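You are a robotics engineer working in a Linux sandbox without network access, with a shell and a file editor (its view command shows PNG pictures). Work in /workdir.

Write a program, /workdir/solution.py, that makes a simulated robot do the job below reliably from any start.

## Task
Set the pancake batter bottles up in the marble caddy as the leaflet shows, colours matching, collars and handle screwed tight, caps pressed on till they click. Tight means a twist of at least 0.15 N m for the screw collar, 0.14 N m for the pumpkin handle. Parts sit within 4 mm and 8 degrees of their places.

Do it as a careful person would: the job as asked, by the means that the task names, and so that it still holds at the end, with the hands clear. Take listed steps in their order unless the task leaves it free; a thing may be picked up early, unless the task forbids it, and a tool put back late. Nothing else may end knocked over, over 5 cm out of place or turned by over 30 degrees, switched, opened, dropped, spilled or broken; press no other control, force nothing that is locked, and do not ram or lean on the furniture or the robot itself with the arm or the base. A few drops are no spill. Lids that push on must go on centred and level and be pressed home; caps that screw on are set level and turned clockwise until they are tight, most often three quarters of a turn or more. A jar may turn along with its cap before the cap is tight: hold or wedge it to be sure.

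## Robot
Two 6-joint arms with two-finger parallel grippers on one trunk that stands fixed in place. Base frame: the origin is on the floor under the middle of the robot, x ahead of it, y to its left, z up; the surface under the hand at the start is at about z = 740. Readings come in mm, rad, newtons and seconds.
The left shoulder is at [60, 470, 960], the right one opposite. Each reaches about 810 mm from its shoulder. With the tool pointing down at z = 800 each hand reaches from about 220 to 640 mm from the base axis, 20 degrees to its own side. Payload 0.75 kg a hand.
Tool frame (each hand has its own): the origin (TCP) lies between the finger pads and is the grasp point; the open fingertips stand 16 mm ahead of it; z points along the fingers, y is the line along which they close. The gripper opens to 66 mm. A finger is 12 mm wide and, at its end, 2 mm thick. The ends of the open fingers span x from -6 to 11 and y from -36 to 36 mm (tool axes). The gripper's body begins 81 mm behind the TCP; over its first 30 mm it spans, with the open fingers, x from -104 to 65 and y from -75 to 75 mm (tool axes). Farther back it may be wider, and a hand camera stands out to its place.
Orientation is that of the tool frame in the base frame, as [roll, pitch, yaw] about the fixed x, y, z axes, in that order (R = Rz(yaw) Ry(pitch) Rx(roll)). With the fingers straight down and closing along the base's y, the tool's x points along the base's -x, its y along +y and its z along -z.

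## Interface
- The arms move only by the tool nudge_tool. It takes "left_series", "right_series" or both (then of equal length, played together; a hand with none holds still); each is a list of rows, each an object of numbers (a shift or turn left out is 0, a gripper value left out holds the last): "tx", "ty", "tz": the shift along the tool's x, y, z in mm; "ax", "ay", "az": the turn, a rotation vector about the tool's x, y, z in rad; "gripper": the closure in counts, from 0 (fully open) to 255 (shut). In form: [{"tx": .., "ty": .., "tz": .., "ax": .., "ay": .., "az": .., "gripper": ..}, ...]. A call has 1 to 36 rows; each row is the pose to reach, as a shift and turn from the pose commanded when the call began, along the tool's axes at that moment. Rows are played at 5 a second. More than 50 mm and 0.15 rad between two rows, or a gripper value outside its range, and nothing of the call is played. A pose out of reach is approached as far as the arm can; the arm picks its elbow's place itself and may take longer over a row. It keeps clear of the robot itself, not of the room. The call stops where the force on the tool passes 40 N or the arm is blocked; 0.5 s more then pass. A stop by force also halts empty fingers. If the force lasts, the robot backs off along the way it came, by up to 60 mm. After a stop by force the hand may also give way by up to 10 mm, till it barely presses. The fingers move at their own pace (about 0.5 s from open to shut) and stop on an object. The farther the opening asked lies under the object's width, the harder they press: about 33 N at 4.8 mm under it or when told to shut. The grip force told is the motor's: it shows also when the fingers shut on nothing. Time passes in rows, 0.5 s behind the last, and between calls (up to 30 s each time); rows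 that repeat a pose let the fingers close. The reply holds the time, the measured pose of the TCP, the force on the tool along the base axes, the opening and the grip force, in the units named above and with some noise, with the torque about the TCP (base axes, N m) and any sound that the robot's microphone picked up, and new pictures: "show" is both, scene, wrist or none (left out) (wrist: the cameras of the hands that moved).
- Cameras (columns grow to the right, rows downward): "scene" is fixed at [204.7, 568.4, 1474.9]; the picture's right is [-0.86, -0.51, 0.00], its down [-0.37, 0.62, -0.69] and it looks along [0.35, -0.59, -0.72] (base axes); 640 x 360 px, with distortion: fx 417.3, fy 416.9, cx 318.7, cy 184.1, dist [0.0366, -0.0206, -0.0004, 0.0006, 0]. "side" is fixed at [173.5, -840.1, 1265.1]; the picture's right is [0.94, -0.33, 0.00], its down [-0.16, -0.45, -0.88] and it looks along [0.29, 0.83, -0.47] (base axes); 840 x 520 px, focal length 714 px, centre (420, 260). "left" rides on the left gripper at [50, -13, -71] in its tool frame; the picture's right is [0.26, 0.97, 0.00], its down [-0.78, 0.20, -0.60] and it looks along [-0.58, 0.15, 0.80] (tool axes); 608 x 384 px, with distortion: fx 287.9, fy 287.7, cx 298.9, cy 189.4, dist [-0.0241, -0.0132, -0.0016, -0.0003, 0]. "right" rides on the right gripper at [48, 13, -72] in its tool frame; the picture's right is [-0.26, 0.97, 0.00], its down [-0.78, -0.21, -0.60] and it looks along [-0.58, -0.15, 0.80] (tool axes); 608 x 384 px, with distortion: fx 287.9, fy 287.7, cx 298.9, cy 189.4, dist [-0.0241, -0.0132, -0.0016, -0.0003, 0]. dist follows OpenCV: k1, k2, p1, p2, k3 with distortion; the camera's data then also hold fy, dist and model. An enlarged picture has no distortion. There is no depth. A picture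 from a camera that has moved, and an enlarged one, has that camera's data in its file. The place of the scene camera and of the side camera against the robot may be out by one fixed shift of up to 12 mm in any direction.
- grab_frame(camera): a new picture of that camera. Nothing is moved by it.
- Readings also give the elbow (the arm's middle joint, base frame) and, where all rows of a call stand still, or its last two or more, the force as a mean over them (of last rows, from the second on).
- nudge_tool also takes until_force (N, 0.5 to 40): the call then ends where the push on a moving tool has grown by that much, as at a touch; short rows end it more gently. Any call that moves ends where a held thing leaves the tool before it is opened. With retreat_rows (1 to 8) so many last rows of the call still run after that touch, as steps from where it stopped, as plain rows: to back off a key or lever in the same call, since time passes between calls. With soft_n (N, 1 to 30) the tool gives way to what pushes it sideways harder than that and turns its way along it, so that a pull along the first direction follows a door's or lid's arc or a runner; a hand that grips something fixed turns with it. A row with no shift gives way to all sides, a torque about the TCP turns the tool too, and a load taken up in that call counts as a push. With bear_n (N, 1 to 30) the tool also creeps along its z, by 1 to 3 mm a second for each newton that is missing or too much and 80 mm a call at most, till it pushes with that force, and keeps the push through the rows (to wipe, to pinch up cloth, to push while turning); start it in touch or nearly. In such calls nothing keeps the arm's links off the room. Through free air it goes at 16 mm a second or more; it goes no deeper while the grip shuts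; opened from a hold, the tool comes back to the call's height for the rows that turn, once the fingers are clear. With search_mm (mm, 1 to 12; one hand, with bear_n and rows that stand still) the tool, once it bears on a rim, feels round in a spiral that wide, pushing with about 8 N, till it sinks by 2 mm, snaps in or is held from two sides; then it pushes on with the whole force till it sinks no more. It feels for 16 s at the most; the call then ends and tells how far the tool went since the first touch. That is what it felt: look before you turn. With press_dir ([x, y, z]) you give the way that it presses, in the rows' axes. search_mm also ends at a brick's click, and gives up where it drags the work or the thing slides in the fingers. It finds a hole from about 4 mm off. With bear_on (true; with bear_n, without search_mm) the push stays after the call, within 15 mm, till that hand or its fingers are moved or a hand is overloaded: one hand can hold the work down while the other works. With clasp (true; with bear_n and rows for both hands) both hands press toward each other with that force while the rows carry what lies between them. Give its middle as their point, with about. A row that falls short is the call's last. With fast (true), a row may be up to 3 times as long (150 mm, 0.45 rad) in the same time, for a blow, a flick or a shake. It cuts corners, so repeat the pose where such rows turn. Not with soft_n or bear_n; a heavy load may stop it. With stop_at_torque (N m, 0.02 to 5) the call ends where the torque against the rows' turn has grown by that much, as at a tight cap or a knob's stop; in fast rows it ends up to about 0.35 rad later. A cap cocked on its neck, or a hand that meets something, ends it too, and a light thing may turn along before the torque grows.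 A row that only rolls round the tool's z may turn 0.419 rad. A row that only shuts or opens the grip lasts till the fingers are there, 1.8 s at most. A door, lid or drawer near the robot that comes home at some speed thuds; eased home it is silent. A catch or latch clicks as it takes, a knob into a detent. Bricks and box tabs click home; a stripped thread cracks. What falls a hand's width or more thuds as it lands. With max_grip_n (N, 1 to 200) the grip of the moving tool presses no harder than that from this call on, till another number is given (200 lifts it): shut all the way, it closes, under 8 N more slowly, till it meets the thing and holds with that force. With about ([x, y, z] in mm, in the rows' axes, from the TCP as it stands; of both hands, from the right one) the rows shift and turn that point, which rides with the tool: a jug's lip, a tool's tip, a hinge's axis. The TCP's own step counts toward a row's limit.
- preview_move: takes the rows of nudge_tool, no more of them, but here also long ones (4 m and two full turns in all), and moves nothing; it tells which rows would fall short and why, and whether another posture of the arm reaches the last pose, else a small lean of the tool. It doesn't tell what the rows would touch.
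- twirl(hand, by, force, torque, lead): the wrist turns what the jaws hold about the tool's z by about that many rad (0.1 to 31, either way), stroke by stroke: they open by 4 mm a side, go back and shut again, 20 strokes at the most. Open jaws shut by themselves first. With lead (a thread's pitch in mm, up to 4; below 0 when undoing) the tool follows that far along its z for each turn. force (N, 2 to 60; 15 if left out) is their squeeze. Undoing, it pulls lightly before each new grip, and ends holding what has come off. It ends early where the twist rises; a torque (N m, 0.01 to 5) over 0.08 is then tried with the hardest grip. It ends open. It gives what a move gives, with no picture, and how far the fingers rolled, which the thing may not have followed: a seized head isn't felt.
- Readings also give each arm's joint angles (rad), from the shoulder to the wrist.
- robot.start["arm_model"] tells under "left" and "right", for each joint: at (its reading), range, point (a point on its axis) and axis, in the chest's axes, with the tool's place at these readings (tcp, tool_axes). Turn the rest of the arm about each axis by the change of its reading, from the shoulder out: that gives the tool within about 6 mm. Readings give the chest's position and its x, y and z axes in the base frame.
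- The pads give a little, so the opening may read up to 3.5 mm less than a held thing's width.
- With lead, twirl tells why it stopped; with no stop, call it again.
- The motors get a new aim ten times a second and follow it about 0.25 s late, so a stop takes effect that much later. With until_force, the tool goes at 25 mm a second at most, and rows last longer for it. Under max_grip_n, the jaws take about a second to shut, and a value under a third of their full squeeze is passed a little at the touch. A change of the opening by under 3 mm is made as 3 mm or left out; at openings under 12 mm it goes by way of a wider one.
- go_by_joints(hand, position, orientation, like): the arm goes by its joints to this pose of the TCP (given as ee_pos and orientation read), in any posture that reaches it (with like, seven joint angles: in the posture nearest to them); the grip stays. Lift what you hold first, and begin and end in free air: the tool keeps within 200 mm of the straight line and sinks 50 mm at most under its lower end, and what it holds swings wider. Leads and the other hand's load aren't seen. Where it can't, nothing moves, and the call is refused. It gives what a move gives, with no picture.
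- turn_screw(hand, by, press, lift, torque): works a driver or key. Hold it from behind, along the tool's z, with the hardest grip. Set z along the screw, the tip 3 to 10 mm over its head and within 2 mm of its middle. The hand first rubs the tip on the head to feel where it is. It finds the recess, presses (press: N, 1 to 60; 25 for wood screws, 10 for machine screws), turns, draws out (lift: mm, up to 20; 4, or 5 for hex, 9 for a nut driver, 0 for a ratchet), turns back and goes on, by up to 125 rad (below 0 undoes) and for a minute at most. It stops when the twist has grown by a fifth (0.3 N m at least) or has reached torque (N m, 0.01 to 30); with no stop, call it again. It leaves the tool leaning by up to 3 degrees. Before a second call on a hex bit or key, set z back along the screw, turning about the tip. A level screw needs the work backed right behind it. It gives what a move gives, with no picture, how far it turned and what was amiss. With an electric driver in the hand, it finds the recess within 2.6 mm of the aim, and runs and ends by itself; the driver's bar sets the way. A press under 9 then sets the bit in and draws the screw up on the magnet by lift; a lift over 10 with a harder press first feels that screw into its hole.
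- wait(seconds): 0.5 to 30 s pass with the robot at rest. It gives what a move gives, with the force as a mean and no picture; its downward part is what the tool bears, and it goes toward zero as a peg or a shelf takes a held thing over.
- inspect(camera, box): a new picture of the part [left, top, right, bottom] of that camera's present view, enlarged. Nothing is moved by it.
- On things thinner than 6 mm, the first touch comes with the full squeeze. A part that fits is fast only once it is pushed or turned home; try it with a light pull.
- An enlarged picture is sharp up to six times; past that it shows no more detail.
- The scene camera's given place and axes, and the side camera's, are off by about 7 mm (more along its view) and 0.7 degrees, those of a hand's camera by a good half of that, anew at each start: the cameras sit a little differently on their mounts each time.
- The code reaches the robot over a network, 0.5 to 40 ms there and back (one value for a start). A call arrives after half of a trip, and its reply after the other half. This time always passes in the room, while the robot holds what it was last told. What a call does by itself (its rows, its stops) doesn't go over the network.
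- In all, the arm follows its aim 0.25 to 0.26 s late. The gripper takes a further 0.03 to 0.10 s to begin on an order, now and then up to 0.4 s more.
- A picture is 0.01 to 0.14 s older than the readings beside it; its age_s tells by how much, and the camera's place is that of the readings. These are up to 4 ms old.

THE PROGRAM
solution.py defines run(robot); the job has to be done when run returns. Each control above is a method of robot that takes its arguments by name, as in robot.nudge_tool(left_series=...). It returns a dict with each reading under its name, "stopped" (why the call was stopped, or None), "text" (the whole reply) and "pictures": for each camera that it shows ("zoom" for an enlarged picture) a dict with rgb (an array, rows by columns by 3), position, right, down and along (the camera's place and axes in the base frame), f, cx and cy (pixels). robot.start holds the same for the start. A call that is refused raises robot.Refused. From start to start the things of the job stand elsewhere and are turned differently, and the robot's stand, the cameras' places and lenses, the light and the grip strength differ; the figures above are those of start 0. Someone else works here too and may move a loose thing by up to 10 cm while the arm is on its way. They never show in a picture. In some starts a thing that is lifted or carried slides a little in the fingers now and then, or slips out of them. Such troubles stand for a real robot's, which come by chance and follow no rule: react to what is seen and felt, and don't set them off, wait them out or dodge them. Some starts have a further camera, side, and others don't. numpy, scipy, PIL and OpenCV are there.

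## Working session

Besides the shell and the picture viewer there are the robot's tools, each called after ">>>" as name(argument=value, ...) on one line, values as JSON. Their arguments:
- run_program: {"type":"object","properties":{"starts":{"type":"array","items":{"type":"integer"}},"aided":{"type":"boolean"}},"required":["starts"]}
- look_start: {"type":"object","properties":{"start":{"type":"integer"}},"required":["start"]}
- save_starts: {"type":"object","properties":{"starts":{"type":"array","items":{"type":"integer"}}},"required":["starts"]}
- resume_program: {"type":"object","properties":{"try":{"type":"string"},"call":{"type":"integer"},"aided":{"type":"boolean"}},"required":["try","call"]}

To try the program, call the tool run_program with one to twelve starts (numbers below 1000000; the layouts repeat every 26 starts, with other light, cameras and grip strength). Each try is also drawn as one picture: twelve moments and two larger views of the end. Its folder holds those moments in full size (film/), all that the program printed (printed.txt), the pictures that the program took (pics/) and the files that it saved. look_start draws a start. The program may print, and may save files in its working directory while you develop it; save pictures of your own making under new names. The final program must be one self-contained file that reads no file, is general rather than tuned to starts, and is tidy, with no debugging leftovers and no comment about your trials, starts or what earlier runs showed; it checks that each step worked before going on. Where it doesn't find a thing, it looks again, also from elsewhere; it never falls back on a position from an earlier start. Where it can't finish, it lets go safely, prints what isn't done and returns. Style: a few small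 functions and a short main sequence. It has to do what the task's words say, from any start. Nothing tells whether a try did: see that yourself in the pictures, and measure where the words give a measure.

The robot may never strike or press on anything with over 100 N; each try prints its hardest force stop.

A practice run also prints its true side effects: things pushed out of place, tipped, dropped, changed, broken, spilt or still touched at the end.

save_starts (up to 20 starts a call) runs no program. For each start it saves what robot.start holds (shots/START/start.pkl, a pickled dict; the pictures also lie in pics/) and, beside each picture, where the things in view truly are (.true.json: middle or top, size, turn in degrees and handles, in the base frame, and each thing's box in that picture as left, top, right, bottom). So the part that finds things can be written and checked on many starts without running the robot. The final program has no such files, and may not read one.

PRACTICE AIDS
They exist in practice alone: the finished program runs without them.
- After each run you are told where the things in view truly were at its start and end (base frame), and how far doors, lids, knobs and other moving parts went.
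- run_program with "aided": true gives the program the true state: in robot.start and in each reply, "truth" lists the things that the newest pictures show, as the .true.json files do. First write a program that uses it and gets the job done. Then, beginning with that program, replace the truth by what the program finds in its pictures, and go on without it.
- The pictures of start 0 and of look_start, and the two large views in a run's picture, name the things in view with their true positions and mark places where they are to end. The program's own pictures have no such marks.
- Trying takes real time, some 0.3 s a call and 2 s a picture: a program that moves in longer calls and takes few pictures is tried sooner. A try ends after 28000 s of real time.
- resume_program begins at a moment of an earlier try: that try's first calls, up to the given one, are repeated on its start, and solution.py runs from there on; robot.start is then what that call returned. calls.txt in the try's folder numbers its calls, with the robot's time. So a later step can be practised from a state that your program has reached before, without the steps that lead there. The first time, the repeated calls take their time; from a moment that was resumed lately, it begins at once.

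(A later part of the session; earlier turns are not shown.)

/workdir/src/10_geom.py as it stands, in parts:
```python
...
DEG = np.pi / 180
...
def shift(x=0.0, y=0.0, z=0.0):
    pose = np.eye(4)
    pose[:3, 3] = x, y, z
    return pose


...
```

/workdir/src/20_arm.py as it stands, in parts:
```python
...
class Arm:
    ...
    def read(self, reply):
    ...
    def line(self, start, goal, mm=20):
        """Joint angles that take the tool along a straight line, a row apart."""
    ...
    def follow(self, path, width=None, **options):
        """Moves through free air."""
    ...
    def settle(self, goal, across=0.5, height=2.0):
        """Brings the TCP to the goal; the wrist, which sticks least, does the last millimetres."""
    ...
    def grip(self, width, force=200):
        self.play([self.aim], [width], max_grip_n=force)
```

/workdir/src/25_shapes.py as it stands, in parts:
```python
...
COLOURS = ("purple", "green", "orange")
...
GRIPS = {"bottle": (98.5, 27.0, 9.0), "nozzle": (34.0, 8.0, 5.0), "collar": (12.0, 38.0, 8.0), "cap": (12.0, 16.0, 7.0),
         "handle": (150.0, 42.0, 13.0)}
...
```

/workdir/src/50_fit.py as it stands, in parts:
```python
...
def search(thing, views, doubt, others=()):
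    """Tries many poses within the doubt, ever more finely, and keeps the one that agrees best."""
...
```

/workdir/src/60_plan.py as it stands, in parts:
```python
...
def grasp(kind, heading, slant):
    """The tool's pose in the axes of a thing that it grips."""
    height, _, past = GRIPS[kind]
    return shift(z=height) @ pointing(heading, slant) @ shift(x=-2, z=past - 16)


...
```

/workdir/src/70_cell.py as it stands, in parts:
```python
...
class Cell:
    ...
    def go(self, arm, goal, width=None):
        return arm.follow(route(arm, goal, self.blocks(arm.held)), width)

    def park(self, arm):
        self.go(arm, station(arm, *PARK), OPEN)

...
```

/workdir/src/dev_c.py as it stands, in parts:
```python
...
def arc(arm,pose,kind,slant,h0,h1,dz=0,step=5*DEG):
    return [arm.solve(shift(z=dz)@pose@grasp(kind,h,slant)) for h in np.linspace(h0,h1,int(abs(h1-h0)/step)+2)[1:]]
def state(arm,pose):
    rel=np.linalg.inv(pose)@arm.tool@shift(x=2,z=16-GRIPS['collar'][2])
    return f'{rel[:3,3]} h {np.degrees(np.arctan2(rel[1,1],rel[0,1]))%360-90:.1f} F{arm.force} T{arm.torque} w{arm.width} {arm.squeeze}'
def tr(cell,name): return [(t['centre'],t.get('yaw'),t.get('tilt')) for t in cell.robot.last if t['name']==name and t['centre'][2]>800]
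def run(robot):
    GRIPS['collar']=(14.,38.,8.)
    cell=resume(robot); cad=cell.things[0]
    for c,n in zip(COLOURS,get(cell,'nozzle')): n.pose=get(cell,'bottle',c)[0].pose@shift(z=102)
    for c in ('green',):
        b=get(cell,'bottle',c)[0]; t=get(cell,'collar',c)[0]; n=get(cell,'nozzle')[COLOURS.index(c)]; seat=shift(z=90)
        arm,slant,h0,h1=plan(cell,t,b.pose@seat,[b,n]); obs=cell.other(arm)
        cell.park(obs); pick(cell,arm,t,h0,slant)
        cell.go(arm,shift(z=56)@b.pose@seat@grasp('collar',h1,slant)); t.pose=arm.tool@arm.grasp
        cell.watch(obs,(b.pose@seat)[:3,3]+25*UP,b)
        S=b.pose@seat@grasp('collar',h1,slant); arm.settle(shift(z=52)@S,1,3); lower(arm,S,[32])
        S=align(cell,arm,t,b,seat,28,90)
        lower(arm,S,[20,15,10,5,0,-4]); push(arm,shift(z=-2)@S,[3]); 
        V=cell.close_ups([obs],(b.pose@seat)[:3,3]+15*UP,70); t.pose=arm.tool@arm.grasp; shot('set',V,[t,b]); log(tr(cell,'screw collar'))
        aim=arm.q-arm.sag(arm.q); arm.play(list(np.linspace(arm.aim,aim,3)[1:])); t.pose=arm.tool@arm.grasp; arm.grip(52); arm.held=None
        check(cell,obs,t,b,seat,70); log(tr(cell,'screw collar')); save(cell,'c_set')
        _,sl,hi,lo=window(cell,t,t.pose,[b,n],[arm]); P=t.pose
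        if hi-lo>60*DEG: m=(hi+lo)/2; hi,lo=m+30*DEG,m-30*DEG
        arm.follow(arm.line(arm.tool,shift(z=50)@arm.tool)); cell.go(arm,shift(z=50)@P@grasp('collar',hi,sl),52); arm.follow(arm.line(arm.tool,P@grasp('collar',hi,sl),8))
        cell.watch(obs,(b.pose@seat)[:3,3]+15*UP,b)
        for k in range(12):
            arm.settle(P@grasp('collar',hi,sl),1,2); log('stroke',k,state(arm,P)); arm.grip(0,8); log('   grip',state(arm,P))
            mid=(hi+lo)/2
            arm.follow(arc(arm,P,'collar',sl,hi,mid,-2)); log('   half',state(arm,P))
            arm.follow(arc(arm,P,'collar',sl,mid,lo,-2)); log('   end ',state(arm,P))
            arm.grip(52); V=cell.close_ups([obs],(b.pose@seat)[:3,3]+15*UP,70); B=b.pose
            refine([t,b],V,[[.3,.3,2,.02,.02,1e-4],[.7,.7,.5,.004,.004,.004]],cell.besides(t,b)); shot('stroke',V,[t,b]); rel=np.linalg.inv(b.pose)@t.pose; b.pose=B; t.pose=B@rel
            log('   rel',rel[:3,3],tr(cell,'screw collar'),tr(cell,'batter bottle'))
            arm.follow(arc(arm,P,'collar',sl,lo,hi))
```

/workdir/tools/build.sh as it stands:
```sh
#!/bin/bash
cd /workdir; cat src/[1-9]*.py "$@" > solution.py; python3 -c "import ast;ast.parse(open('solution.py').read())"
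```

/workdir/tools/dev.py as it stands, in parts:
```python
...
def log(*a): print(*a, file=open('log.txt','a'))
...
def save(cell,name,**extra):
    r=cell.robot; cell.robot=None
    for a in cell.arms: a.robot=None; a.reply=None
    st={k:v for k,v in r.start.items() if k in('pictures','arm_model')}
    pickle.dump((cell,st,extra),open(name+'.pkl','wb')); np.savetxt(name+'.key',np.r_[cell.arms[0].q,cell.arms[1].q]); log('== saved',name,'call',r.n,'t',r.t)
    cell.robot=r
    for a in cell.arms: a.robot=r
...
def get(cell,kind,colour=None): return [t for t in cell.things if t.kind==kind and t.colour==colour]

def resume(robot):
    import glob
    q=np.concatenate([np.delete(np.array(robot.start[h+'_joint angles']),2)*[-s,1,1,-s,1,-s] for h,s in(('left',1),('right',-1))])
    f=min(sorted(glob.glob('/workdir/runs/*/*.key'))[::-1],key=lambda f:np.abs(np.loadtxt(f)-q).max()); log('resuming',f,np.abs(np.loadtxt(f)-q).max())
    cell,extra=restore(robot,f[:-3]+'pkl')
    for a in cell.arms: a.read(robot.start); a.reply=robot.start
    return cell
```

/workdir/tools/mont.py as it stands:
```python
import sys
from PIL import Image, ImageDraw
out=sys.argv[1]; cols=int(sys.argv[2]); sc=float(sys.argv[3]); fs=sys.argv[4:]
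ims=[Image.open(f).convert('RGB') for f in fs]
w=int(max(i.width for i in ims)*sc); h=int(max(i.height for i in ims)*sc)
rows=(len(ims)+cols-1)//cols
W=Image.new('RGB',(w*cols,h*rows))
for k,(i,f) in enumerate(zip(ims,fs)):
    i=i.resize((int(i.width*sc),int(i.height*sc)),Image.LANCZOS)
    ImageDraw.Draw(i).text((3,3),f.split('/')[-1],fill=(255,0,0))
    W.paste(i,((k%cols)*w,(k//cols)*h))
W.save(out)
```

```bash
cd /workdir; cat runs/014_start7/log.txt | cut -c1-200
```

```text
resuming /workdir/runs/013_start7/s2.key 0.0023128310954505515
plan green collar 0.597808426026902 right [20.  0. 45.]
hover look green collar [0.66] [0.82] [-0.96  0.97  0.54 -0.   -0.    0.  ] [0.59 0.58 0.39]
at grasp [0.2  0.06 0.16] [0.4 0.  0.3]
gripped 37.1 32.1 [0.1  0.07 0.16]
lifted 37.1 [ 0.4  0.  -2.3] [-1.85 -1.7  44.56]
   down 32 [-1.45  0.7  31.19] [-1.8 -1.3  0.8] [ 0.01  0.05 -0.03] 37.1
align green collar inhand [ 0.73 -0.11 -0.04 -0.41 -0.56 -0.06] base [ 0.05 -0.03  0.76 -0.24  0.26 -0.14] off [ 0.05 -0.06 -0.13 -0.04 -0.12  0.27] 
      rel [-1.79  0.36 27.2 ] [-0.5  -0.35] [0.82] [0.8]
   settled [-0.01 -0.21 26.45]
align green collar inhand [ 0.18 -0.01  0.13 -0.   -0.12  0.  ] base [ 0.17 -0.04  0.37 -0.16  0.03 -0.17] off [ 0.09  0.06 -0.11 -0.09 -0.05  0.25] 
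      rel [ 1.41 -0.21 26.87] [-1.3  -0.38] [0.82] [0.79]
   settled [-0.95  0.84 28.09]
   down 20 [-1.96 -1.81 14.28] [-3.7 -3.8  1.5] [-0.03  0.   -0.08] 37.1
   down 15 [ 0.77  0.33 13.81] [-0.6 -2.1 -0.9] [-0.05 -0.03 -0.05] 37.1
   down 10 [ 1.31  1.01 14.34] [3.  3.2 3. ] [-0.08  0.04 -0.03] 37.1
   down 5 [ 1.79  1.21 13.95] [0.2 0.8 7.6] [-0.1   0.09  0.01] 37.1
   down 0 [ 2.63  2.03 12.54] [-2.4 -3.2 13. ] [ 0.05 -0.02 -0.02] 37.1
   down -4 [ 3.21  3.56 11.99] [-0.3 -1.1 18.6] [-0.01  0.11  0.02] 37.1
   push 3 [1.25 1.46 3.63] [ 0.13 -0.5  -0.17] [ 1.   0.8 22. ] [-0.07  0.03 -0.04] 36.8
[([512.0, -9.0, 853.0], 46.0, 0)]
placed green collar [0.18 0.43 5.29] [-0.04  1.38] [0.67]
[([512.0, -10.0, 853.0], 46.0, 0)]
== saved c_set call 45 t 424.1
window green collar right [ 45. 425. 300.]
stroke 0 [ 0.85  0.44 14.36] h 32.4 F[0.4 0.2 0.1] T[ 0.03 -0.02 -0.02] w51.9 0.0
   grip [-1.34  1.52 13.39] h 33.1 F[-1.4 -1.6 -0.3] T[-0.02  0.01 -0.05] w37.7 8.7
   half [ 0.56  1.   13.28] h 2.9 F[2.  2.  0.5] T[ 0.01  0.14 -0.01] w37.7 9.3
   end  [  0.69 -14.3   12.26] h -28.0 F[-0.2 -6.6 -0.8] T[ 0.88 -0.26  1.38] w38.3 7.6
   rel [ 0.06  1.46 96.51] [([513.0, -16.0, 853.0], -23.0, 3)] [([509.0, 88.0, 803.0], 1.0, 0), ([512.0, -14.0, 804.0], -179.0, 3), ([597.0, 40.0, 803.0], -89.0, 0)]
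stroke 1 [-0.51  0.33 13.83] h 32.4 F[2.7 1.  0. ] T[0.02 0.04 0.03] w52.5 0.0
   grip [-1.6   0.38 13.29] h 32.6 F[-0.4 -1.5 -0.2] T[ 0.01 -0.12 -0.03] w37.1 8.1
   half [ 0.56 -0.73 13.01] h 2.4 F[ 2.7  0.5 -1. ] T[0.01 0.04 0.01] w37.1 7.7
   end  [  2.95 -17.29  13.68] h -28.1 F[ 2.7 -5.9 -1.5] T[ 1.02 -0.25  1.52] w38.3 8.4
   rel [ 0.2   2.39 95.92] [([511.0, -16.0, 853.0], -100.0, 3)] [([509.0, 88.0, 803.0], 1.0, 0), ([511.0, -14.0, 804.0], -179.0, 2), ([596.0, 40.0, 803.0], -89.0, 0)]
stroke 2 [ 0.2   0.75 14.47] h 32.3 F[ 1.   1.2 -0.1] T[0.02 0.05 0.02] w52.2 0.0
   grip [ 0.22 -0.38 14.06] h 32.4 F[ 0.7  1.3 -0.2] T[-0.05  0.06  0.01] w37.1 8.0
   half [ 0.06 -0.39 14.65] h 2.5 F[3.1 1.4 0.4] T[-0.02 -0.01  0.03] w36.8 7.9
   end  [  0.72 -15.87  15.27] h -28.2 F[ 1.6 -7.3  0.4] T[ 0.97 -0.14  1.54] w38.0 7.6
   rel [ 0.48  3.42 96.37] [([511.0, -17.0, 852.0], -159.0, 3)] [([508.0, 87.0, 803.0], 2.0, 0), ([511.0, -15.0, 804.0], -179.0, 3), ([596.0, 40.0, 803.0], -88.0, 0)]
stroke 3 [-0.16 -1.05 14.48] h 32.6 F[0.9 0.  0. ] T[0.05 0.02 0.04] w51.9 0.2
   grip [-0.45 -0.62 14.08] h 32.4 F[0.8 0.8 0.3] T[ 0.05 -0.01  0.02] w36.5 8.5
   half [-0.04 -1.08 14.59] h 2.8 F[3.  2.2 0.3] T[-0.01  0.09  0.05] w36.5 7.7
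   end  [  1.2  -16.87  15.77] h -28.1 F[ 0.6 -7.7 -1.2] T[ 1.07 -0.33  1.64] w37.7 8.4
   rel [ 0.82  4.03 96.78] [([511.0, -17.0, 852.0], 140.0, 2)] [([507.0, 87.0, 803.0], 2.0, 0), ([511.0, -15.0, 804.0], -178.0, 2), ([596.0, 40.0, 803.0], -88.0, 0)]
stroke 4 [ 0.62  0.02 14.2 ] h 32.9 F[ 0.3 -0.6  0.2] T[0.   0.03 0.02] w51.9 0.1
   grip [ 0.5  -0.7  13.22] h 32.5 F[-1.5 -0.3  0.3] T[ 0.02 -0.05 -0.04] w36.5 8.1
   half [ 0.42 -1.76 12.89] h 2.3 F[3.6 1.4 0.2] T[0.04 0.06 0.02] w36.5 8.0
   end  [  1.44 -16.69  13.05] h -28.1 F[ 1.4 -7.1 -1.1] T[ 1.05 -0.17  1.51] w37.7 7.2
   rel [ 1.18  4.92 96.58] [([511.0, -17.0, 852.0], 81.0, 2)] [([507.0, 87.0, 803.0], 2.0, 0), ([511.0, -15.0, 804.0], -178.0, 2), ([596.0, 40.0, 803.0], -88.0, 0)]
stroke 5 [ 0.75 -0.49 15.39] h 32.4 F[ 1.7  1.8 -0.7] T[-0.03  0.06  0.03] w51.9 0.0
   grip [-0.24 -0.08 14.28] h 32.6 F[1.  0.5 0.7] T[-0.04  0.13  0.07] w36.5 8.9
   half [-0.23 -2.14 14.36] h 2.7 F[ 3.   2.4 -0.3] T[-0.05  0.03  0.06] w36.5 8.4
   end  [  1.1  -16.95  14.87] h -28.2 F[ 1.5 -7.8  0.2] T[ 1.1  -0.17  1.6 ] w37.4 7.7
   rel [ 1.47  6.28 96.15] [([511.0, -17.0, 851.0], 20.0, 2)] [([507.0, 86.0, 803.0], 2.0, 0), ([511.0, -16.0, 804.0], -178.0, 2), ([595.0, 40.0, 803.0], -88.0, 0)]
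stroke 6 [ 0.25 -0.63 14.2 ] h 32.5 F[ 0.5  0.9 -0.8] T[-0.01  0.03 -0.02] w52.5 0.1
   grip [ 0.9   0.05 14.82] h 32.2 F[ 1.2  0.3 -0.1] T[-0.05 -0.03 -0.04] w36.5 6.5
   half [ 1.12 -2.33 15.01] h 2.3 F[ 3.4  2.2 -0.1] T[-0.06  0.03  0.01] w36.5 6.6
   end  [  1.98 -17.13  14.68] h -28.2 F[ 2.4 -6.2 -2. ] T[ 0.98 -0.39  1.51] w36.8 7.8
   rel [ 1.75  7.14 95.89] [([511.0, -17.0, 851.0], -39.0, 2)] [([507.0, 86.0, 803.0], 2.0, 0), ([511.0, -16.0, 804.0], -178.0, 2), ([595.0, 39.0, 803.0], -88.0, 0)]
stroke 7 [ 0.01 -0.38 14.16] h 32.6 F[-0.2  0.2 -0.9] T[0.01 0.01 0.04] w51.9 0.1
   grip [ 0.86 -1.02 14.8 ] h 32.3 F[ 0.9 -0.4  0.1] T[ 0.    0.   -0.02] w36.8 8.0
   half [ 1.2  -2.   14.63] h 2.3 F[ 2.3  2.  -0.8] T[-0.07  0.04  0.01] w36.5 8.3
   end  [ 0.47 -2.33 14.96] h -27.5 F[-2.3 -4.2  1.6] T[ 0.01 -0.02  0.09] w36.5 7.7
   rel [ 1.9   7.81 95.72] [([511.0, -14.0, 850.0], -85.0, 0)] [([507.0, 86.0, 803.0], 2.0, 0), ([511.0, -14.0, 803.0], -178.0, 0), ([595.0, 39.0, 803.0], -88.0, 0)]
stroke 8 [-0.51  0.53 14.76] h 32.8 F[ 0.5 -0.1 -0.3] T[-0.03  0.03  0.04] w51.6 0.1
   grip [ 0.45  0.33 15.6 ] h 32.5 F[ 0.5  1.1 -0.8] T[ 0.01  0.   -0.01] w36.5 7.7
   half [ 2.01 -2.01 15.46] h 2.3 F[2.5 1.8 0.1] T[-0.02  0.04  0.08] w36.5 7.8
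   end  [  3.02 -17.52  15.6 ] h -28.0 F[ 2.1 -6.9 -0.6] T[ 0.99 -0.24  1.45] w36.8 9.6
   rel [ 2.02  8.46 95.39] [([511.0, -17.0, 850.0], -154.0, 2)] [([507.0, 86.0, 803.0], 2.0, 0), ([511.0, -16.0, 804.0], -178.0, 2), ([595.0, 39.0, 803.0], -88.0, 0)]
stroke 9 [ 0.32 -0.95 12.96] h 31.9 F[ 2.3  1.7 -0.3] T[-0.02  0.01  0.01] w51.9 0.1
   grip [ 0.61 -1.22 12.78] h 31.9 F[1.4 1.1 0.8] T[-0.05  0.01 -0.02] w37.4 7.3
   half [ 0.38 -1.77 12.62] h 2.4 F[ 2.5  2.2 -0.2] T[-0.04  0.05  0.04] w37.4 8.0
   end  [  1.92 -16.59  12.64] h -28.0 F[ 3.5 -5.2 -2.8] T[ 0.99 -0.14  1.45] w37.4 7.7
   rel [ 2.43  9.08 95.8 ] [([512.0, -17.0, 850.0], 150.0, 2)] [([507.0, 86.0, 803.0], 2.0, 0), ([511.0, -16.0, 804.0], -178.0, 2), ([595.0, 39.0, 803.0], -88.0, 0)]
stroke 10 [-0.63 -0.22 12.54] h 32.3 F[ 0.8  0.6 -1.2] T[-0.05  0.02  0.04] w52.5 0.1
   grip [ 1.3   0.11 15.69] h 32.1 F[ 1.7  0.5 -0.5] T[-0.02  0.05 -0.01] w37.1 7.4
   half [ 0.92 -2.12 15.82] h 2.3 F[3.4 3.3 0.5] T[-0.04  0.02 -0.02] w36.8 8.0
   end  [-0.17 -2.82 14.24] h -27.9 F[-1.3 -3.4  0. ] T[-0.03  0.    0.06] w36.8 6.7
   rel [ 2.54  9.74 95.53] [([511.0, -14.0, 849.0], 101.0, 0)] [([507.0, 86.0, 803.0], 2.0, 0), ([511.0, -14.0, 803.0], -177.0, 0), ([595.0, 39.0, 803.0], -88.0, 0)]
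stroke 11 [-0.46  0.84 14.52] h 32.6 F[-2.1 -1.2  0.8] T[-0.06  0.02 -0.01] w51.6 0.1
   grip [ 0.27  0.43 14.73] h 32.5 F[-2.  -1.1  0.7] T[-0.01  0.01  0.02] w37.1 7.9
   half [ 1.26 -1.59 14.52] h 2.5 F[ 2.2  2.1 -0.4] T[0.01 0.08 0.08] w37.1 7.8
   end  [  2.57 -16.82  14.27] h -27.9 F[ 2.5 -5.7 -1.6] T[ 0.96 -0.42  1.5 ] w37.1 7.5
   rel [ 2.91  9.95 96.26] [([512.0, -18.0, 849.0], 29.0, 2)] [([507.0, 86.0, 803.0], 2.0, 0), ([512.0, -16.0, 804.0], -178.0, 2), ([595.0, 39.0, 803.0], -88.0, 0)]
```

```bash
cd /workdir && grep -n "^[0-9]* nudge" runs/014_start7/texts.txt | sed -n 42,60p | cut -c1-120; awk '/^6[0-4] /,/^65 /' runs/014_start7/texts.txt | cut -c1-260 | grep -v truth | head -90
```

```text
996:54 nudge_tool {'right_series': 1, 'max_grip_n': 8} 
1019:55 nudge_tool {'right_series': 8} 
1040:56 nudge_tool {'right_series': 8} 
1061:57 nudge_tool {'right_series': 1, 'max_grip_n': 200} 
1108:60 nudge_tool {'right_series': 14} 
1129:61 nudge_tool {'right_series': 2} 
1150:62 nudge_tool {'right_series': 2} 
1171:63 nudge_tool {'right_series': 2} 
1192:64 nudge_tool {'right_series': 2} 
1213:65 nudge_tool {'right_series': 2} 
1234:66 nudge_tool {'right_series': 1, 'max_grip_n': 8} 
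1257:67 nudge_tool {'right_series': 8} 
1278:68 nudge_tool {'right_series': 8} 
1299:69 nudge_tool {'right_series': 1, 'max_grip_n': 200} 
1346:72 nudge_tool {'right_series': 14} 
1367:73 nudge_tool {'right_series': 2} 
1388:74 nudge_tool {'right_series': 2} 
1409:75 nudge_tool {'right_series': 2} 
1430:76 nudge_tool {'right_series': 1, 'max_grip_n': 8} 
60 nudge_tool {'right_series': 14} 
 time_s: 449.9
left_ee_pos: [430.2, 56.1, 919.2]
left_orientation: [-3.114, 0.649, 2.49]
left_force: [-0.6, 1.9, -0.5]
left_ft_torque: [0.07, -0.02, -0.01]
left_grip_width: 65.8
left_finger_force: 0.0
left_joint angles: [0.881, 0.389, 0.0, 1.655, -0.25, 0.468, 0.407]
left_elbow: [167.0, 339.9, 1215.1]
right_ee_pos: [506.0, -10.6, 869.8]
right_orientation: [-3.135, 0.794, -1.782]
right_force: [-1.8, -2.1, 0.7]
right_ft_torque: [0.01, -0.05, -0.03]
right_grip_width: 52.5
right_finger_force: 0.2
right_joint angles: [0.658, 0.768, 0.0, 1.23, 0.836, 0.658, -1.251]
right_elbow: [258.9, -316.1, 1133.8]
right joints allow a turn about the tool's z of: [4.189, -1.745]
chest position: [0.1, 0.0, 960.0]
chest axes: [[1.0, 0.0, 0.0], [0.0, 1.0, 0.0], [0.0, 0.0, 1.0]]
61 nudge_tool {'right_series': 2} 
 time_s: 450.9
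left_ee_pos: [430.3, 56.1, 919.2]
left_orientation: [-3.114, 0.651, 2.49]
left_force: [-0.3, 1.2, 0.6]
left_ft_torque: [0.01, 0.04, 0.02]
left_grip_width: 65.8
left_finger_force: 0.1
left_joint angles: [0.881, 0.389, 0.0, 1.655, -0.25, 0.468, 0.407]
left_elbow: [167.0, 339.9, 1215.1]
right_ee_pos: [512.0, -14.9, 869.0]
right_orientation: [-3.138, 0.787, -1.778]
right_force: [-2.1, -0.7, 0.1]
right_ft_torque: [0.01, -0.07, 0.01]
right_grip_width: 52.5
right_finger_force: 0.0
right_joint angles: [0.644, 0.78, 0.0, 1.208, 0.824, 0.684, -1.251]
right_elbow: [263.0, -318.0, 1131.0]
right joints allow a turn about the tool's z of: [4.189, -1.745]
chest position: [0.1, 0.0, 960.0]
chest axes: [[1.0, 0.0, 0.0], [0.0, 1.0, 0.0], [0.0, 0.0, 1.0]]
62 nudge_tool {'right_series': 2} 
 time_s: 451.8
left_ee_pos: [430.4, 56.1, 919.3]
left_orientation: [-3.114, 0.651, 2.49]
left_force: [-1.9, 0.1, -0.1]
left_ft_torque: [0.03, 0.0, 0.03]
left_grip_width: 65.8
left_finger_force: 0.1
left_joint angles: [0.881, 0.389, 0.0, 1.655, -0.25, 0.468, 0.407]
left_elbow: [167.9, 339.9, 1214.9]
right_ee_pos: [512.3, -17.8, 868.3]
right_orientation: [3.138, 0.78, -1.782]
right_force: [-1.4, -2.0, -1.0]
right_ft_torque: [0.03, -0.06, -0.01]
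right_grip_width: 52.5
right_finger_force: 0.1
right_joint angles: [0.639, 0.78, 0.0, 1.206, 0.819, 0.695, -1.248]
right_elbow: [262.9, -319.0, 1131.0]
right joints allow a turn about the tool's z of: [4.189, -1.745]
chest position: [0.1, 0.0, 960.0]
chest axes: [[1.0, 0.0, 0.0], [0.0, 1.0, 0.0], [0.0, 0.0, 1.0]]
63 nudge_tool {'right_series': 2} 
 time_s: 452.7
left_ee_pos: [430.4, 56.0, 919.3]
left_orientation: [-3.114, 0.651, 2.49]
left_force: [-0.4, 0.8, 0.1]
left_ft_torque: [0.0, 0.01, 0.0]
left_grip_width: 65.8
left_finger_force: 0.0
left_joint angles: [0.881, 0.389, 0.0, 1.655, -0.25, 0.468, 0.407]
left_elbow: [167.9, 339.9, 1214.9]
right_ee_pos: [512.6, -17.7, 868.7]
right_orientation: [3.138, 0.782, -1.781]
right_force: [-0.9, -0.6, -1.0]
right_ft_torque: [-0.01, 0.0, 0.02]
right_grip_width: 52.5
right_finger_force: 0.1
right_joint angles: [0.639, 0.78, 0.0, 1.206, 0.817, 0.695, -1.246]
right_elbow: [262.9, -319.0, 1131.0]
right joints allow a turn about the tool's z of: [4.189, -1.745]
chest position: [0.1, 0.0, 960.0]
chest axes: [[1.0, 0.0, 0.0], [0.0, 1.0, 0.0], [0.0, 0.0, 1.0]]
64 nudge_tool {'right_series': 2} 
 time_s: 453.7
left_ee_pos: [430.5, 56.0, 919.4]
left_orientation: [-3.114, 0.651, 2.492]
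left_force: [-1.4, 0.6, 0.0]
left_ft_torque: [0.0, 0.04, 0.01]
```

View /workdir/runs/014_start7/film.png

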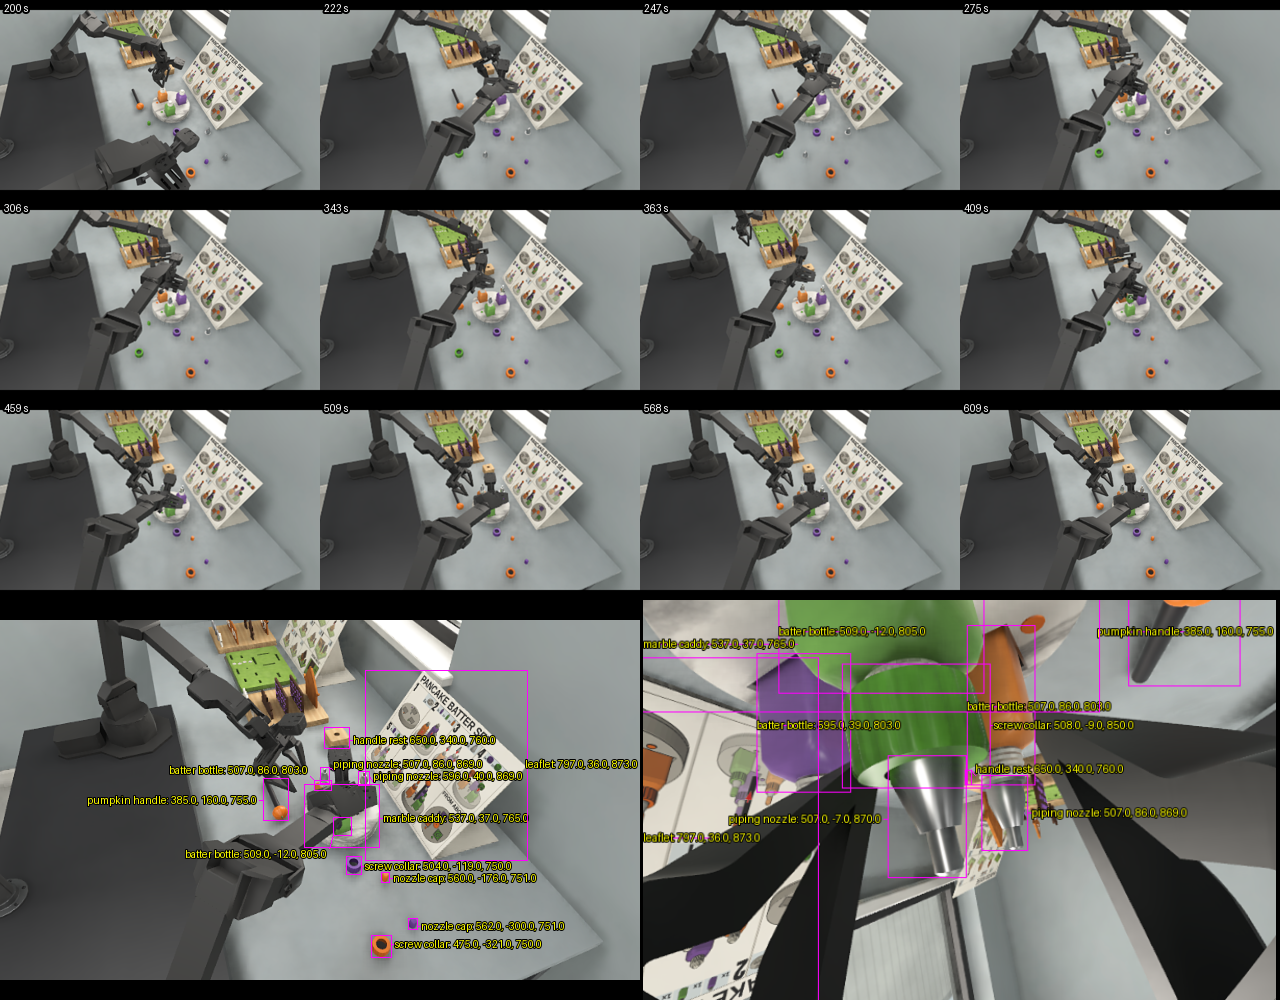

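```bash
cd /workdir && for n in 55 56 67 68; do awk -v n=$n '$1==n && $2=="nudge_tool"{f=1;c=0} f{print; c++} c>19{f=0}' runs/014_start7/texts.txt | grep -E "nudge|_force|torque|ee_pos|joint angles" | tr '\n' ' ' | cut -c1-520; echo; done; python tools/mont.py tmp/m.png 3 0.6 runs/014_start7/v002_align.png runs/014_start7/v004_set.png runs/014_start7/v005_done.png runs/014_start7/v006_stroke.png runs/014_start7/v012_stroke.png runs/014_start7/v017_stroke.png
```

```text
55 nudge_tool {'right_series': 8}  left_ee_pos: [434.1, 56.8, 923.2] left_force: [-0.2, 0.5, 1.6] left_ft_torque: [-0.01, 0.0, -0.01] left_finger_force: 0.1 left_joint angles: [0.874, 0.386, 0.0, 1.649, -0.251, 0.466, 0.408] right_ee_pos: [512.3, -18.3, 863.5] right_force: [2.0, 2.0, 0.5] right_ft_torque: [0.01, 0.14, -0.01] right_finger_force: 9.3 right_joint angles: [0.773, 0.696, 0.0, 1.377, 0.12, 0.305, -0.161] 

56 nudge_tool {'right_series': 8}  left_ee_pos: [452.8, 81.7, 919.8] left_force: [-4.6, 17.8, 8.1] left_ft_torque: [-0.12, 0.13, -0.32] left_finger_force: 0.1 left_joint angles: [0.824, 0.384, 0.0, 1.655, -0.262, 0.487, 0.407] right_ee_pos: [521.6, -29.2, 861.0] right_force: [-0.2, -6.6, -0.8] right_ft_torque: [0.88, -0.26, 1.38] right_finger_force: 7.6 right_joint angles: [0.892, 0.77, 0.0, 1.241, -0.778, 0.632, 1.117] 

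67 nudge_tool {'right_series': 8}  left_ee_pos: [430.8, 56.0, 919.6] left_force: [-0.2, 1.0, 0.2] left_ft_torque: [0.01, 0.03, -0.02] left_finger_force: 0.1 left_joint angles: [0.88, 0.391, 0.0, 1.653, -0.25, 0.468, 0.407] right_ee_pos: [513.5, -19.6, 863.2] right_force: [2.7, 0.5, -1.0] right_ft_torque: [0.01, 0.04, 0.01] right_finger_force: 7.7 right_joint angles: [0.773, 0.696, 0.0, 1.377, 0.098, 0.304, -0.131] 

68 nudge_tool {'right_series': 8}  left_ee_pos: [447.9, 76.6, 917.2] left_force: [-6.4, 17.2, 7.8] left_ft_torque: [-0.36, 0.16, -0.57] left_finger_force: 0.0 left_joint angles: [0.836, 0.389, 0.0, 1.656, -0.258, 0.485, 0.407] right_ee_pos: [525.3, -29.8, 862.4] right_force: [2.7, -5.9, -1.5] right_ft_torque: [1.02, -0.25, 1.52] right_finger_force: 8.4 right_joint angles: [0.888, 0.773, 0.0, 1.236, -0.785, 0.628, 1.122] 
```

View /workdir/tmp/m.png

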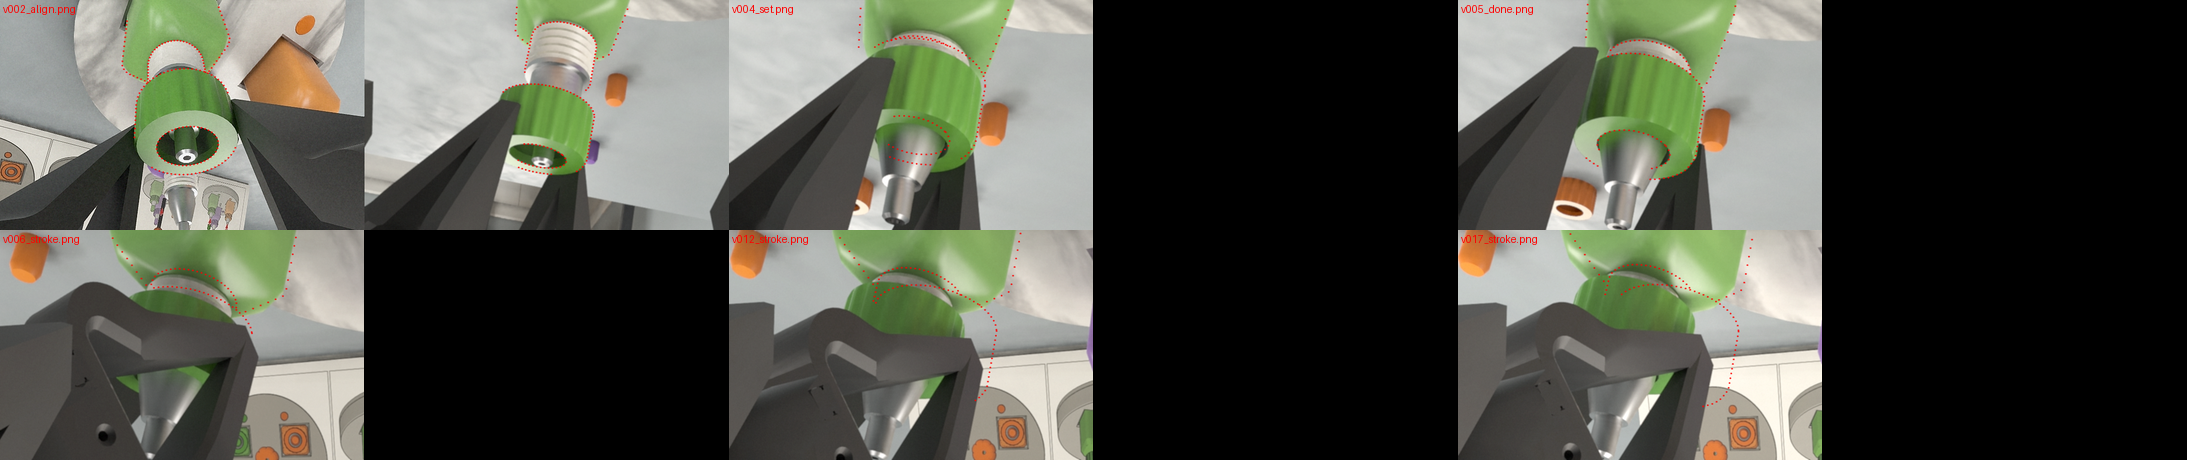

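```bash
cd /workdir
python - <<'E'
s=open('src/dev_c.py').read()
s=s[:s.index('def run(robot)')]
open('src/dev_c.py','w').write(s)
open('src/dev_d.py','w').write('''
def run(robot):
    GRIPS['collar']=(14.,38.,8.)
    cell=resume(robot); cad=cell.things[0]; c='green'
    b=get(cell,'bottle',c)[0]; t=get(cell,'collar',c)[0]; n=get(cell,'nozzle')[COLOURS.index(c)]; arm=cell.arms[1]; obs=cell.arms[0]
    cell.park(obs); P=b.pose@shift(z=94); sl,hi,lo=35*DEG,85*DEG,15*DEG
    arm.follow(arm.line(arm.tool,shift(z=50)@arm.tool)); cell.go(arm,shift(z=50)@P@grasp('collar',hi,sl),52); arm.follow(arm.line(arm.tool,P@grasp('collar',hi,sl),8))
    force=8; yaw=46; tot=0
    for k in range(34):
        arm.settle(P@grasp('collar',hi,sl),1,2); arm.grip(0,force); log('stroke',k,force,state(arm,P))
        hs=np.linspace(hi,lo,4)
        for a,e in zip(hs,hs[1:]):
            path=arc(arm,P,'collar',sl,a,e,-1); arm.follow(path+path[-1:]*2,**({'show':'wrist'} if e==lo else {})); log('     ',state(arm,P))
        T=tr(cell,'screw collar'); d=(yaw-T[0][1])%360; yaw=T[0][1]; tot+=d if d<180 else d-360; log('   turned',d,tot,T)
        P=b.pose@shift(z=T[0][0][2]-758)
        arm.grip(52); arm.follow(arc(arm,P,'collar',sl,lo,hi))
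        if d<40 or d>300:
            if force==8: save(cell,'c_tight')
            if force==200: break
            force={8:12,12:16,16:22,22:200}[force]
''')
E
tools/build.sh tools/dev.py src/dev_a.py src/dev_c.py src/dev_d.py; python -c "import solution"
```

```text
(no output)
```

>>> resume_program(try="014_start7", call=321, aided=true)

```text
start 7: the program ran to its end; ended at 768 s after 181 calls; force stops 0; side effects: none; picture: runs/015_start7/film.png
truly, at the start (base frame, mm): batter bottle middle [446.0, 340.0, 795.0], turned 124.0 degrees; piping nozzle middle [647.0, -312.0, 759.0], turned 172.0 degrees; batter bottle middle [569.0, 241.0, 795.0], turned 162.0 degrees; piping nozzle middle [408.0, -210.0, 759.0], turned -136.0 degrees; batter bottle middle [639.0, 262.0, 795.0], turned -90.0 degrees; piping nozzle middle [648.0, -169.0, 759.0], turned 77.0 degrees; screw collar middle [475.0, -321.0, 750.0], turned 16.0 degrees; nozzle cap middle [560.0, -176.0, 751.0], turned -46.0 degrees; screw collar middle [302.0, -161.0, 750.0], turned -178.0 degrees; nozzle cap middle [396.0, -20.0, 751.0], turned -91.0 degrees; screw collar middle [504.0, -119.0, 750.0], turned 87.0 degrees; nozzle cap middle [562.0, -300.0, 751.0], turned 128.0 degrees; pumpkin handle middle [385.0, 160.0, 755.0], turned 2.0 degrees; marble caddy middle [540.0, 40.0, 765.0], turned -90.0 degrees; sugar pumpkin middle [430.0, 490.0, 769.0], turned -90.0 degrees; handle rest middle [650.0, 340.0, 760.0], turned -90.0 degrees
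truly, at the end (base frame, mm): batter bottle middle [512.0, 90.0, 803.0], turned -1.0 degrees; piping nozzle middle [598.0, 39.0, 869.0], turned -175.0 degrees; batter bottle middle [511.0, -10.0, 803.0], turned 180.0 degrees; piping nozzle middle [511.0, -10.0, 869.0], turned -63.0 degrees; batter bottle middle [598.0, 39.0, 803.0], turned -91.0 degrees; piping nozzle middle [511.0, 90.0, 869.0], turned 74.0 degrees; screw collar middle [475.0, -321.0, 750.0], turned 16.0 degrees; nozzle cap middle [560.0, -176.0, 751.0], turned -46.0 degrees; screw collar middle [511.0, -10.0, 846.0], turned -125.0 degrees; nozzle cap middle [396.0, -20.0, 751.0], turned -91.0 degrees; screw collar middle [504.0, -119.0, 750.0], turned 87.0 degrees; nozzle cap middle [562.0, -300.0, 751.0], turned 128.0 degrees; pumpkin handle middle [385.0, 160.0, 755.0], turned 2.0 degrees; marble caddy middle [540.0, 40.0, 765.0], turned -90.0 degrees; sugar pumpkin middle [430.0, 490.0, 769.0], turned -90.0 degrees; leaflet middle [797.0, 36.0, 873.0], turned -92.0 degrees
```

```bash
cd /workdir && python - <<'E'
import re
L=open('runs/015_start7/log.txt').read().split('\n')
for l in L:
    if l.startswith('stroke'): print('\n'+' '.join(l.split()[:3]),end=' ')
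    elif 'T[' in l:
        T=re.search(r'T\[(.*?)\]',l).group(1).split(); F=re.search(r'F\[(.*?)\]',l).group(1).split(); print('|',T[2].rjust(5),F[2].rjust(5),re.search(r'h (\S+)',l).group(1),end=' ')
    else: print(l.strip()[:100],end=' ')
E
echo; tail -22 runs/015_start7/log.txt
```

```text
resuming /workdir/runs/014_start7/c_set.key 0.002613349574683843 
stroke 0 8 |  0.05  -0.7 61.7 |  0.06   0.5 38.3 |  0.06   0.3 14.8 turned 71.0 71.0 [([513.0, -11.0, 853.0], -25.0, 1)] 
stroke 1 8 |  0.05   0.1 62.1 |  0.01   0.1 38.0 |  0.05  -0.8 14.7 turned 69.0 140.0 [([511.0, -11.0, 852.0], -94.0, 0)] 
stroke 2 8 |  0.08   0.4 61.9 |  0.02    0. 38.4 |  0.04   1.7 15.0 turned 69.0 209.0 [([513.0, -10.0, 852.0], -163.0, 1)] 
stroke 3 8 |  0.02   -2. 62.1 |  0.01    0. 37.9 |  0.04   0.5 14.9 turned 69.0 278.0 [([513.0, -11.0, 852.0], 128.0, 1)] 
stroke 4 8 |  0.05  -0.8 62.0 |  0.01   0.2 38.2 |  0.05  -0.4 14.8 turned 69.0 347.0 [([513.0, -10.0, 851.0], 59.0, 1)] 
stroke 5 8 |  0.09  -1.3 61.8 |    0.  -0.8 38.4 |  0.06    1. 14.7 turned 70.0 417.0 [([512.0, -10.0, 851.0], -11.0, 1)] 
stroke 6 8 |  0.06  -0.9 62.0 |    0.  -0.1 38.2 |  0.07   0.2 14.6 turned 70.0 487.0 [([513.0, -11.0, 851.0], -81.0, 1)] 
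stroke 7 8 |  0.01  -1.5 61.8 |  0.04   0.9 38.3 |  0.04    0. 14.9 turned 70.0 557.0 [([512.0, -10.0, 850.0], -151.0, 1)] 
stroke 8 8 |  0.05   0.4 61.9 |  0.07   0.6 38.2 |  0.05  -1.2 14.9 turned 69.0 626.0 [([513.0, -10.0, 850.0], 140.0, 2)] 
stroke 9 8 |  0.05  -0.8 62.0 |  0.04   2.1 38.8 |  0.07   1.6 14.9 turned 70.0 696.0 [([511.0, -11.0, 849.0], 70.0, 1)] 
stroke 10 8 |  0.04  -1.6 61.9 |    0.   0.2 38.3 |  0.04   0.3 15.0 turned 70.0 766.0 [([512.0, -10.0, 849.0], 0.0, 1)] 
stroke 11 8 |  0.06   0.1 62.1 |  0.06  -0.1 38.2 |  0.07   0.5 14.9 turned 70.0 836.0 [([512.0, -10.0, 848.0], -70.0, 1)] 
stroke 12 8 |  0.05  -3.2 62.0 |  0.02   0.4 38.4 |  0.07   -1. 14.9 turned 70.0 906.0 [([510.0, -11.0, 848.0], -140.0, 1)] 
stroke 13 8 |  0.08   0.4 61.7 |  0.03   1.3 38.2 |  0.06   0.2 15.2 turned 70.0 976.0 [([513.0, -10.0, 848.0], 150.0, 1)] 
stroke 14 8 |  0.02  -3.2 61.9 |  0.05  -0.4 38.1 |  0.05   0.2 14.9 turned 69.0 1045.0 [([511.0, -10.0, 847.0], 81.0, 0)] 
stroke 15 8 |  0.04  -1.7 61.8 |  0.06   0.1 38.3 |  0.05  -0.6 15.2 turned 70.0 1115.0 [([511.0, -10.0, 847.0], 11.0, 0)] 
stroke 16 8 |  0.06   0.1 61.6 |  0.07   1.8 38.6 |  0.05   0.6 14.5 turned 71.0 1186.0 [([512.0, -11.0, 847.0], -60.0, 1)] 
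stroke 17 8 |  0.03   0.2 61.7 |  0.09   0.6 38.6 |  0.16   0.1 15.0 turned 48.0 1234.0 [([511.0, -10.0, 846.0], -108.0, 0)] 
stroke 18 8 |  0.08   0.5 62.1 |  0.13   1.7 38.5 |   0.2  -0.3 15.2 turned 3.0 1237.0 [([511.0, -10.0, 846.0], -111.0, 0)] == saved c_tight call 142 t 703.4 
stroke 19 12 |  0.13   0.9 61.9 |  0.21   0.7 38.5 |  0.22   1.4 15.3 turned 2.0 1239.0 [([511.0, -10.0, 846.0], -113.0, 0)] 
stroke 20 16 |   0.2  -0.7 62.0 |  0.23  -0.3 38.7 |  0.29  -0.9 14.7 turned 5.0 1244.0 [([509.0, -11.0, 847.0], -118.0, 2)] 
stroke 21 22 |  0.28  -1.4 62.1 |  0.26   -1. 38.6 |  0.29  -0.1 15.0 turned 2.0 1246.0 [([510.0, -11.0, 846.0], -120.0, 1)] 
stroke 22 200 |  0.55   -1. 62.9 |  0.34  -0.3 38.5 |  0.46   0.5 14.7 turned 6.0 1252.0 [([507.0, -13.0, 847.0], -126.0, 3)]  
   turned 3.0 1237.0 [([511.0, -10.0, 846.0], -111.0, 0)]
== saved c_tight call 142 t 703.4
stroke 19 12 [-0.14  1.52 15.37] h 84.7 F[-0.3 -0.2 -0.2] T[ 0.03  0.   -0.04] w36.5 9.5
      [ 0.54  1.77 15.14] h 61.9 F[3.8 3.  0.9] T[0.03 0.   0.13] w37.1 11.8
      [ 0.35  0.75 15.12] h 38.5 F[-1.3 -2.6  0.7] T[ 0.07 -0.02  0.21] w37.4 13.1
      [ 0.55  0.6  14.86] h 15.3 F[-1.9 -3.4  1.4] T[-0.09 -0.04  0.22] w37.1 11.9
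   turned 2.0 1239.0 [([511.0, -10.0, 846.0], -113.0, 0)]
stroke 20 16 [-0.71 -0.98 12.01] h 85.1 F[-0.5 -2.   0.3] T[ 0.07 -0.15  0.01] w36.5 14.1
      [-0.25  0.53 12.12] h 62.0 F[ 4.5  3.5 -0.7] T[0.05 0.02 0.2 ] w37.1 16.1
      [-0.26 -0.15 12.9 ] h 38.7 F[-1.4 -2.2 -0.3] T[-0.05  0.03  0.23] w36.8 15.9
      [ 1.36 -0.01 13.01] h 14.7 F[-0.9 -2.3 -0.9] T[0.11 0.02 0.29] w36.2 13.6
   turned 5.0 1244.0 [([509.0, -11.0, 847.0], -118.0, 2)]
stroke 21 22 [-0.79 -0.05 13.93] h 85.3 F[0.1 0.  0.6] T[-0.02  0.01  0.  ] w36.8 19.4
      [ 0.    1.6  13.16] h 62.1 F[ 3.9  3.6 -1.4] T[0.   0.1  0.28] w37.1 20.1
      [ 0.25  0.66 14.3 ] h 38.6 F[-1.2 -2.4 -1. ] T[ 0.01 -0.02  0.26] w36.8 18.9
      [ 2.48  0.26 13.93] h 15.0 F[ 0.1 -2.6 -0.1] T[ 0.06 -0.09  0.29] w36.2 19.7
   turned 2.0 1246.0 [([510.0, -11.0, 846.0], -120.0, 1)]
stroke 22 200 [-0.25 -0.47 14.05] h 84.6 F[1.  0.8 1. ] T[-0.15  0.22  0.09] w36.8 33.1
      [-0.36  0.47 13.89] h 62.9 F[ 3.8  2.6 -1. ] T[-0.03  0.12  0.55] w36.5 32.9
      [ 0.74  0.75 14.6 ] h 38.5 F[ 1.3 -1.1 -0.3] T[ 0.06 -0.07  0.34] w36.0 30.4
      [ 4.88 -0.9  15.45] h 14.7 F[ 1.2 -0.2  0.5] T[ 0.23 -0.07  0.46] w35.4 28.7
   turned 6.0 1252.0 [([507.0, -13.0, 847.0], -126.0, 3)]
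```

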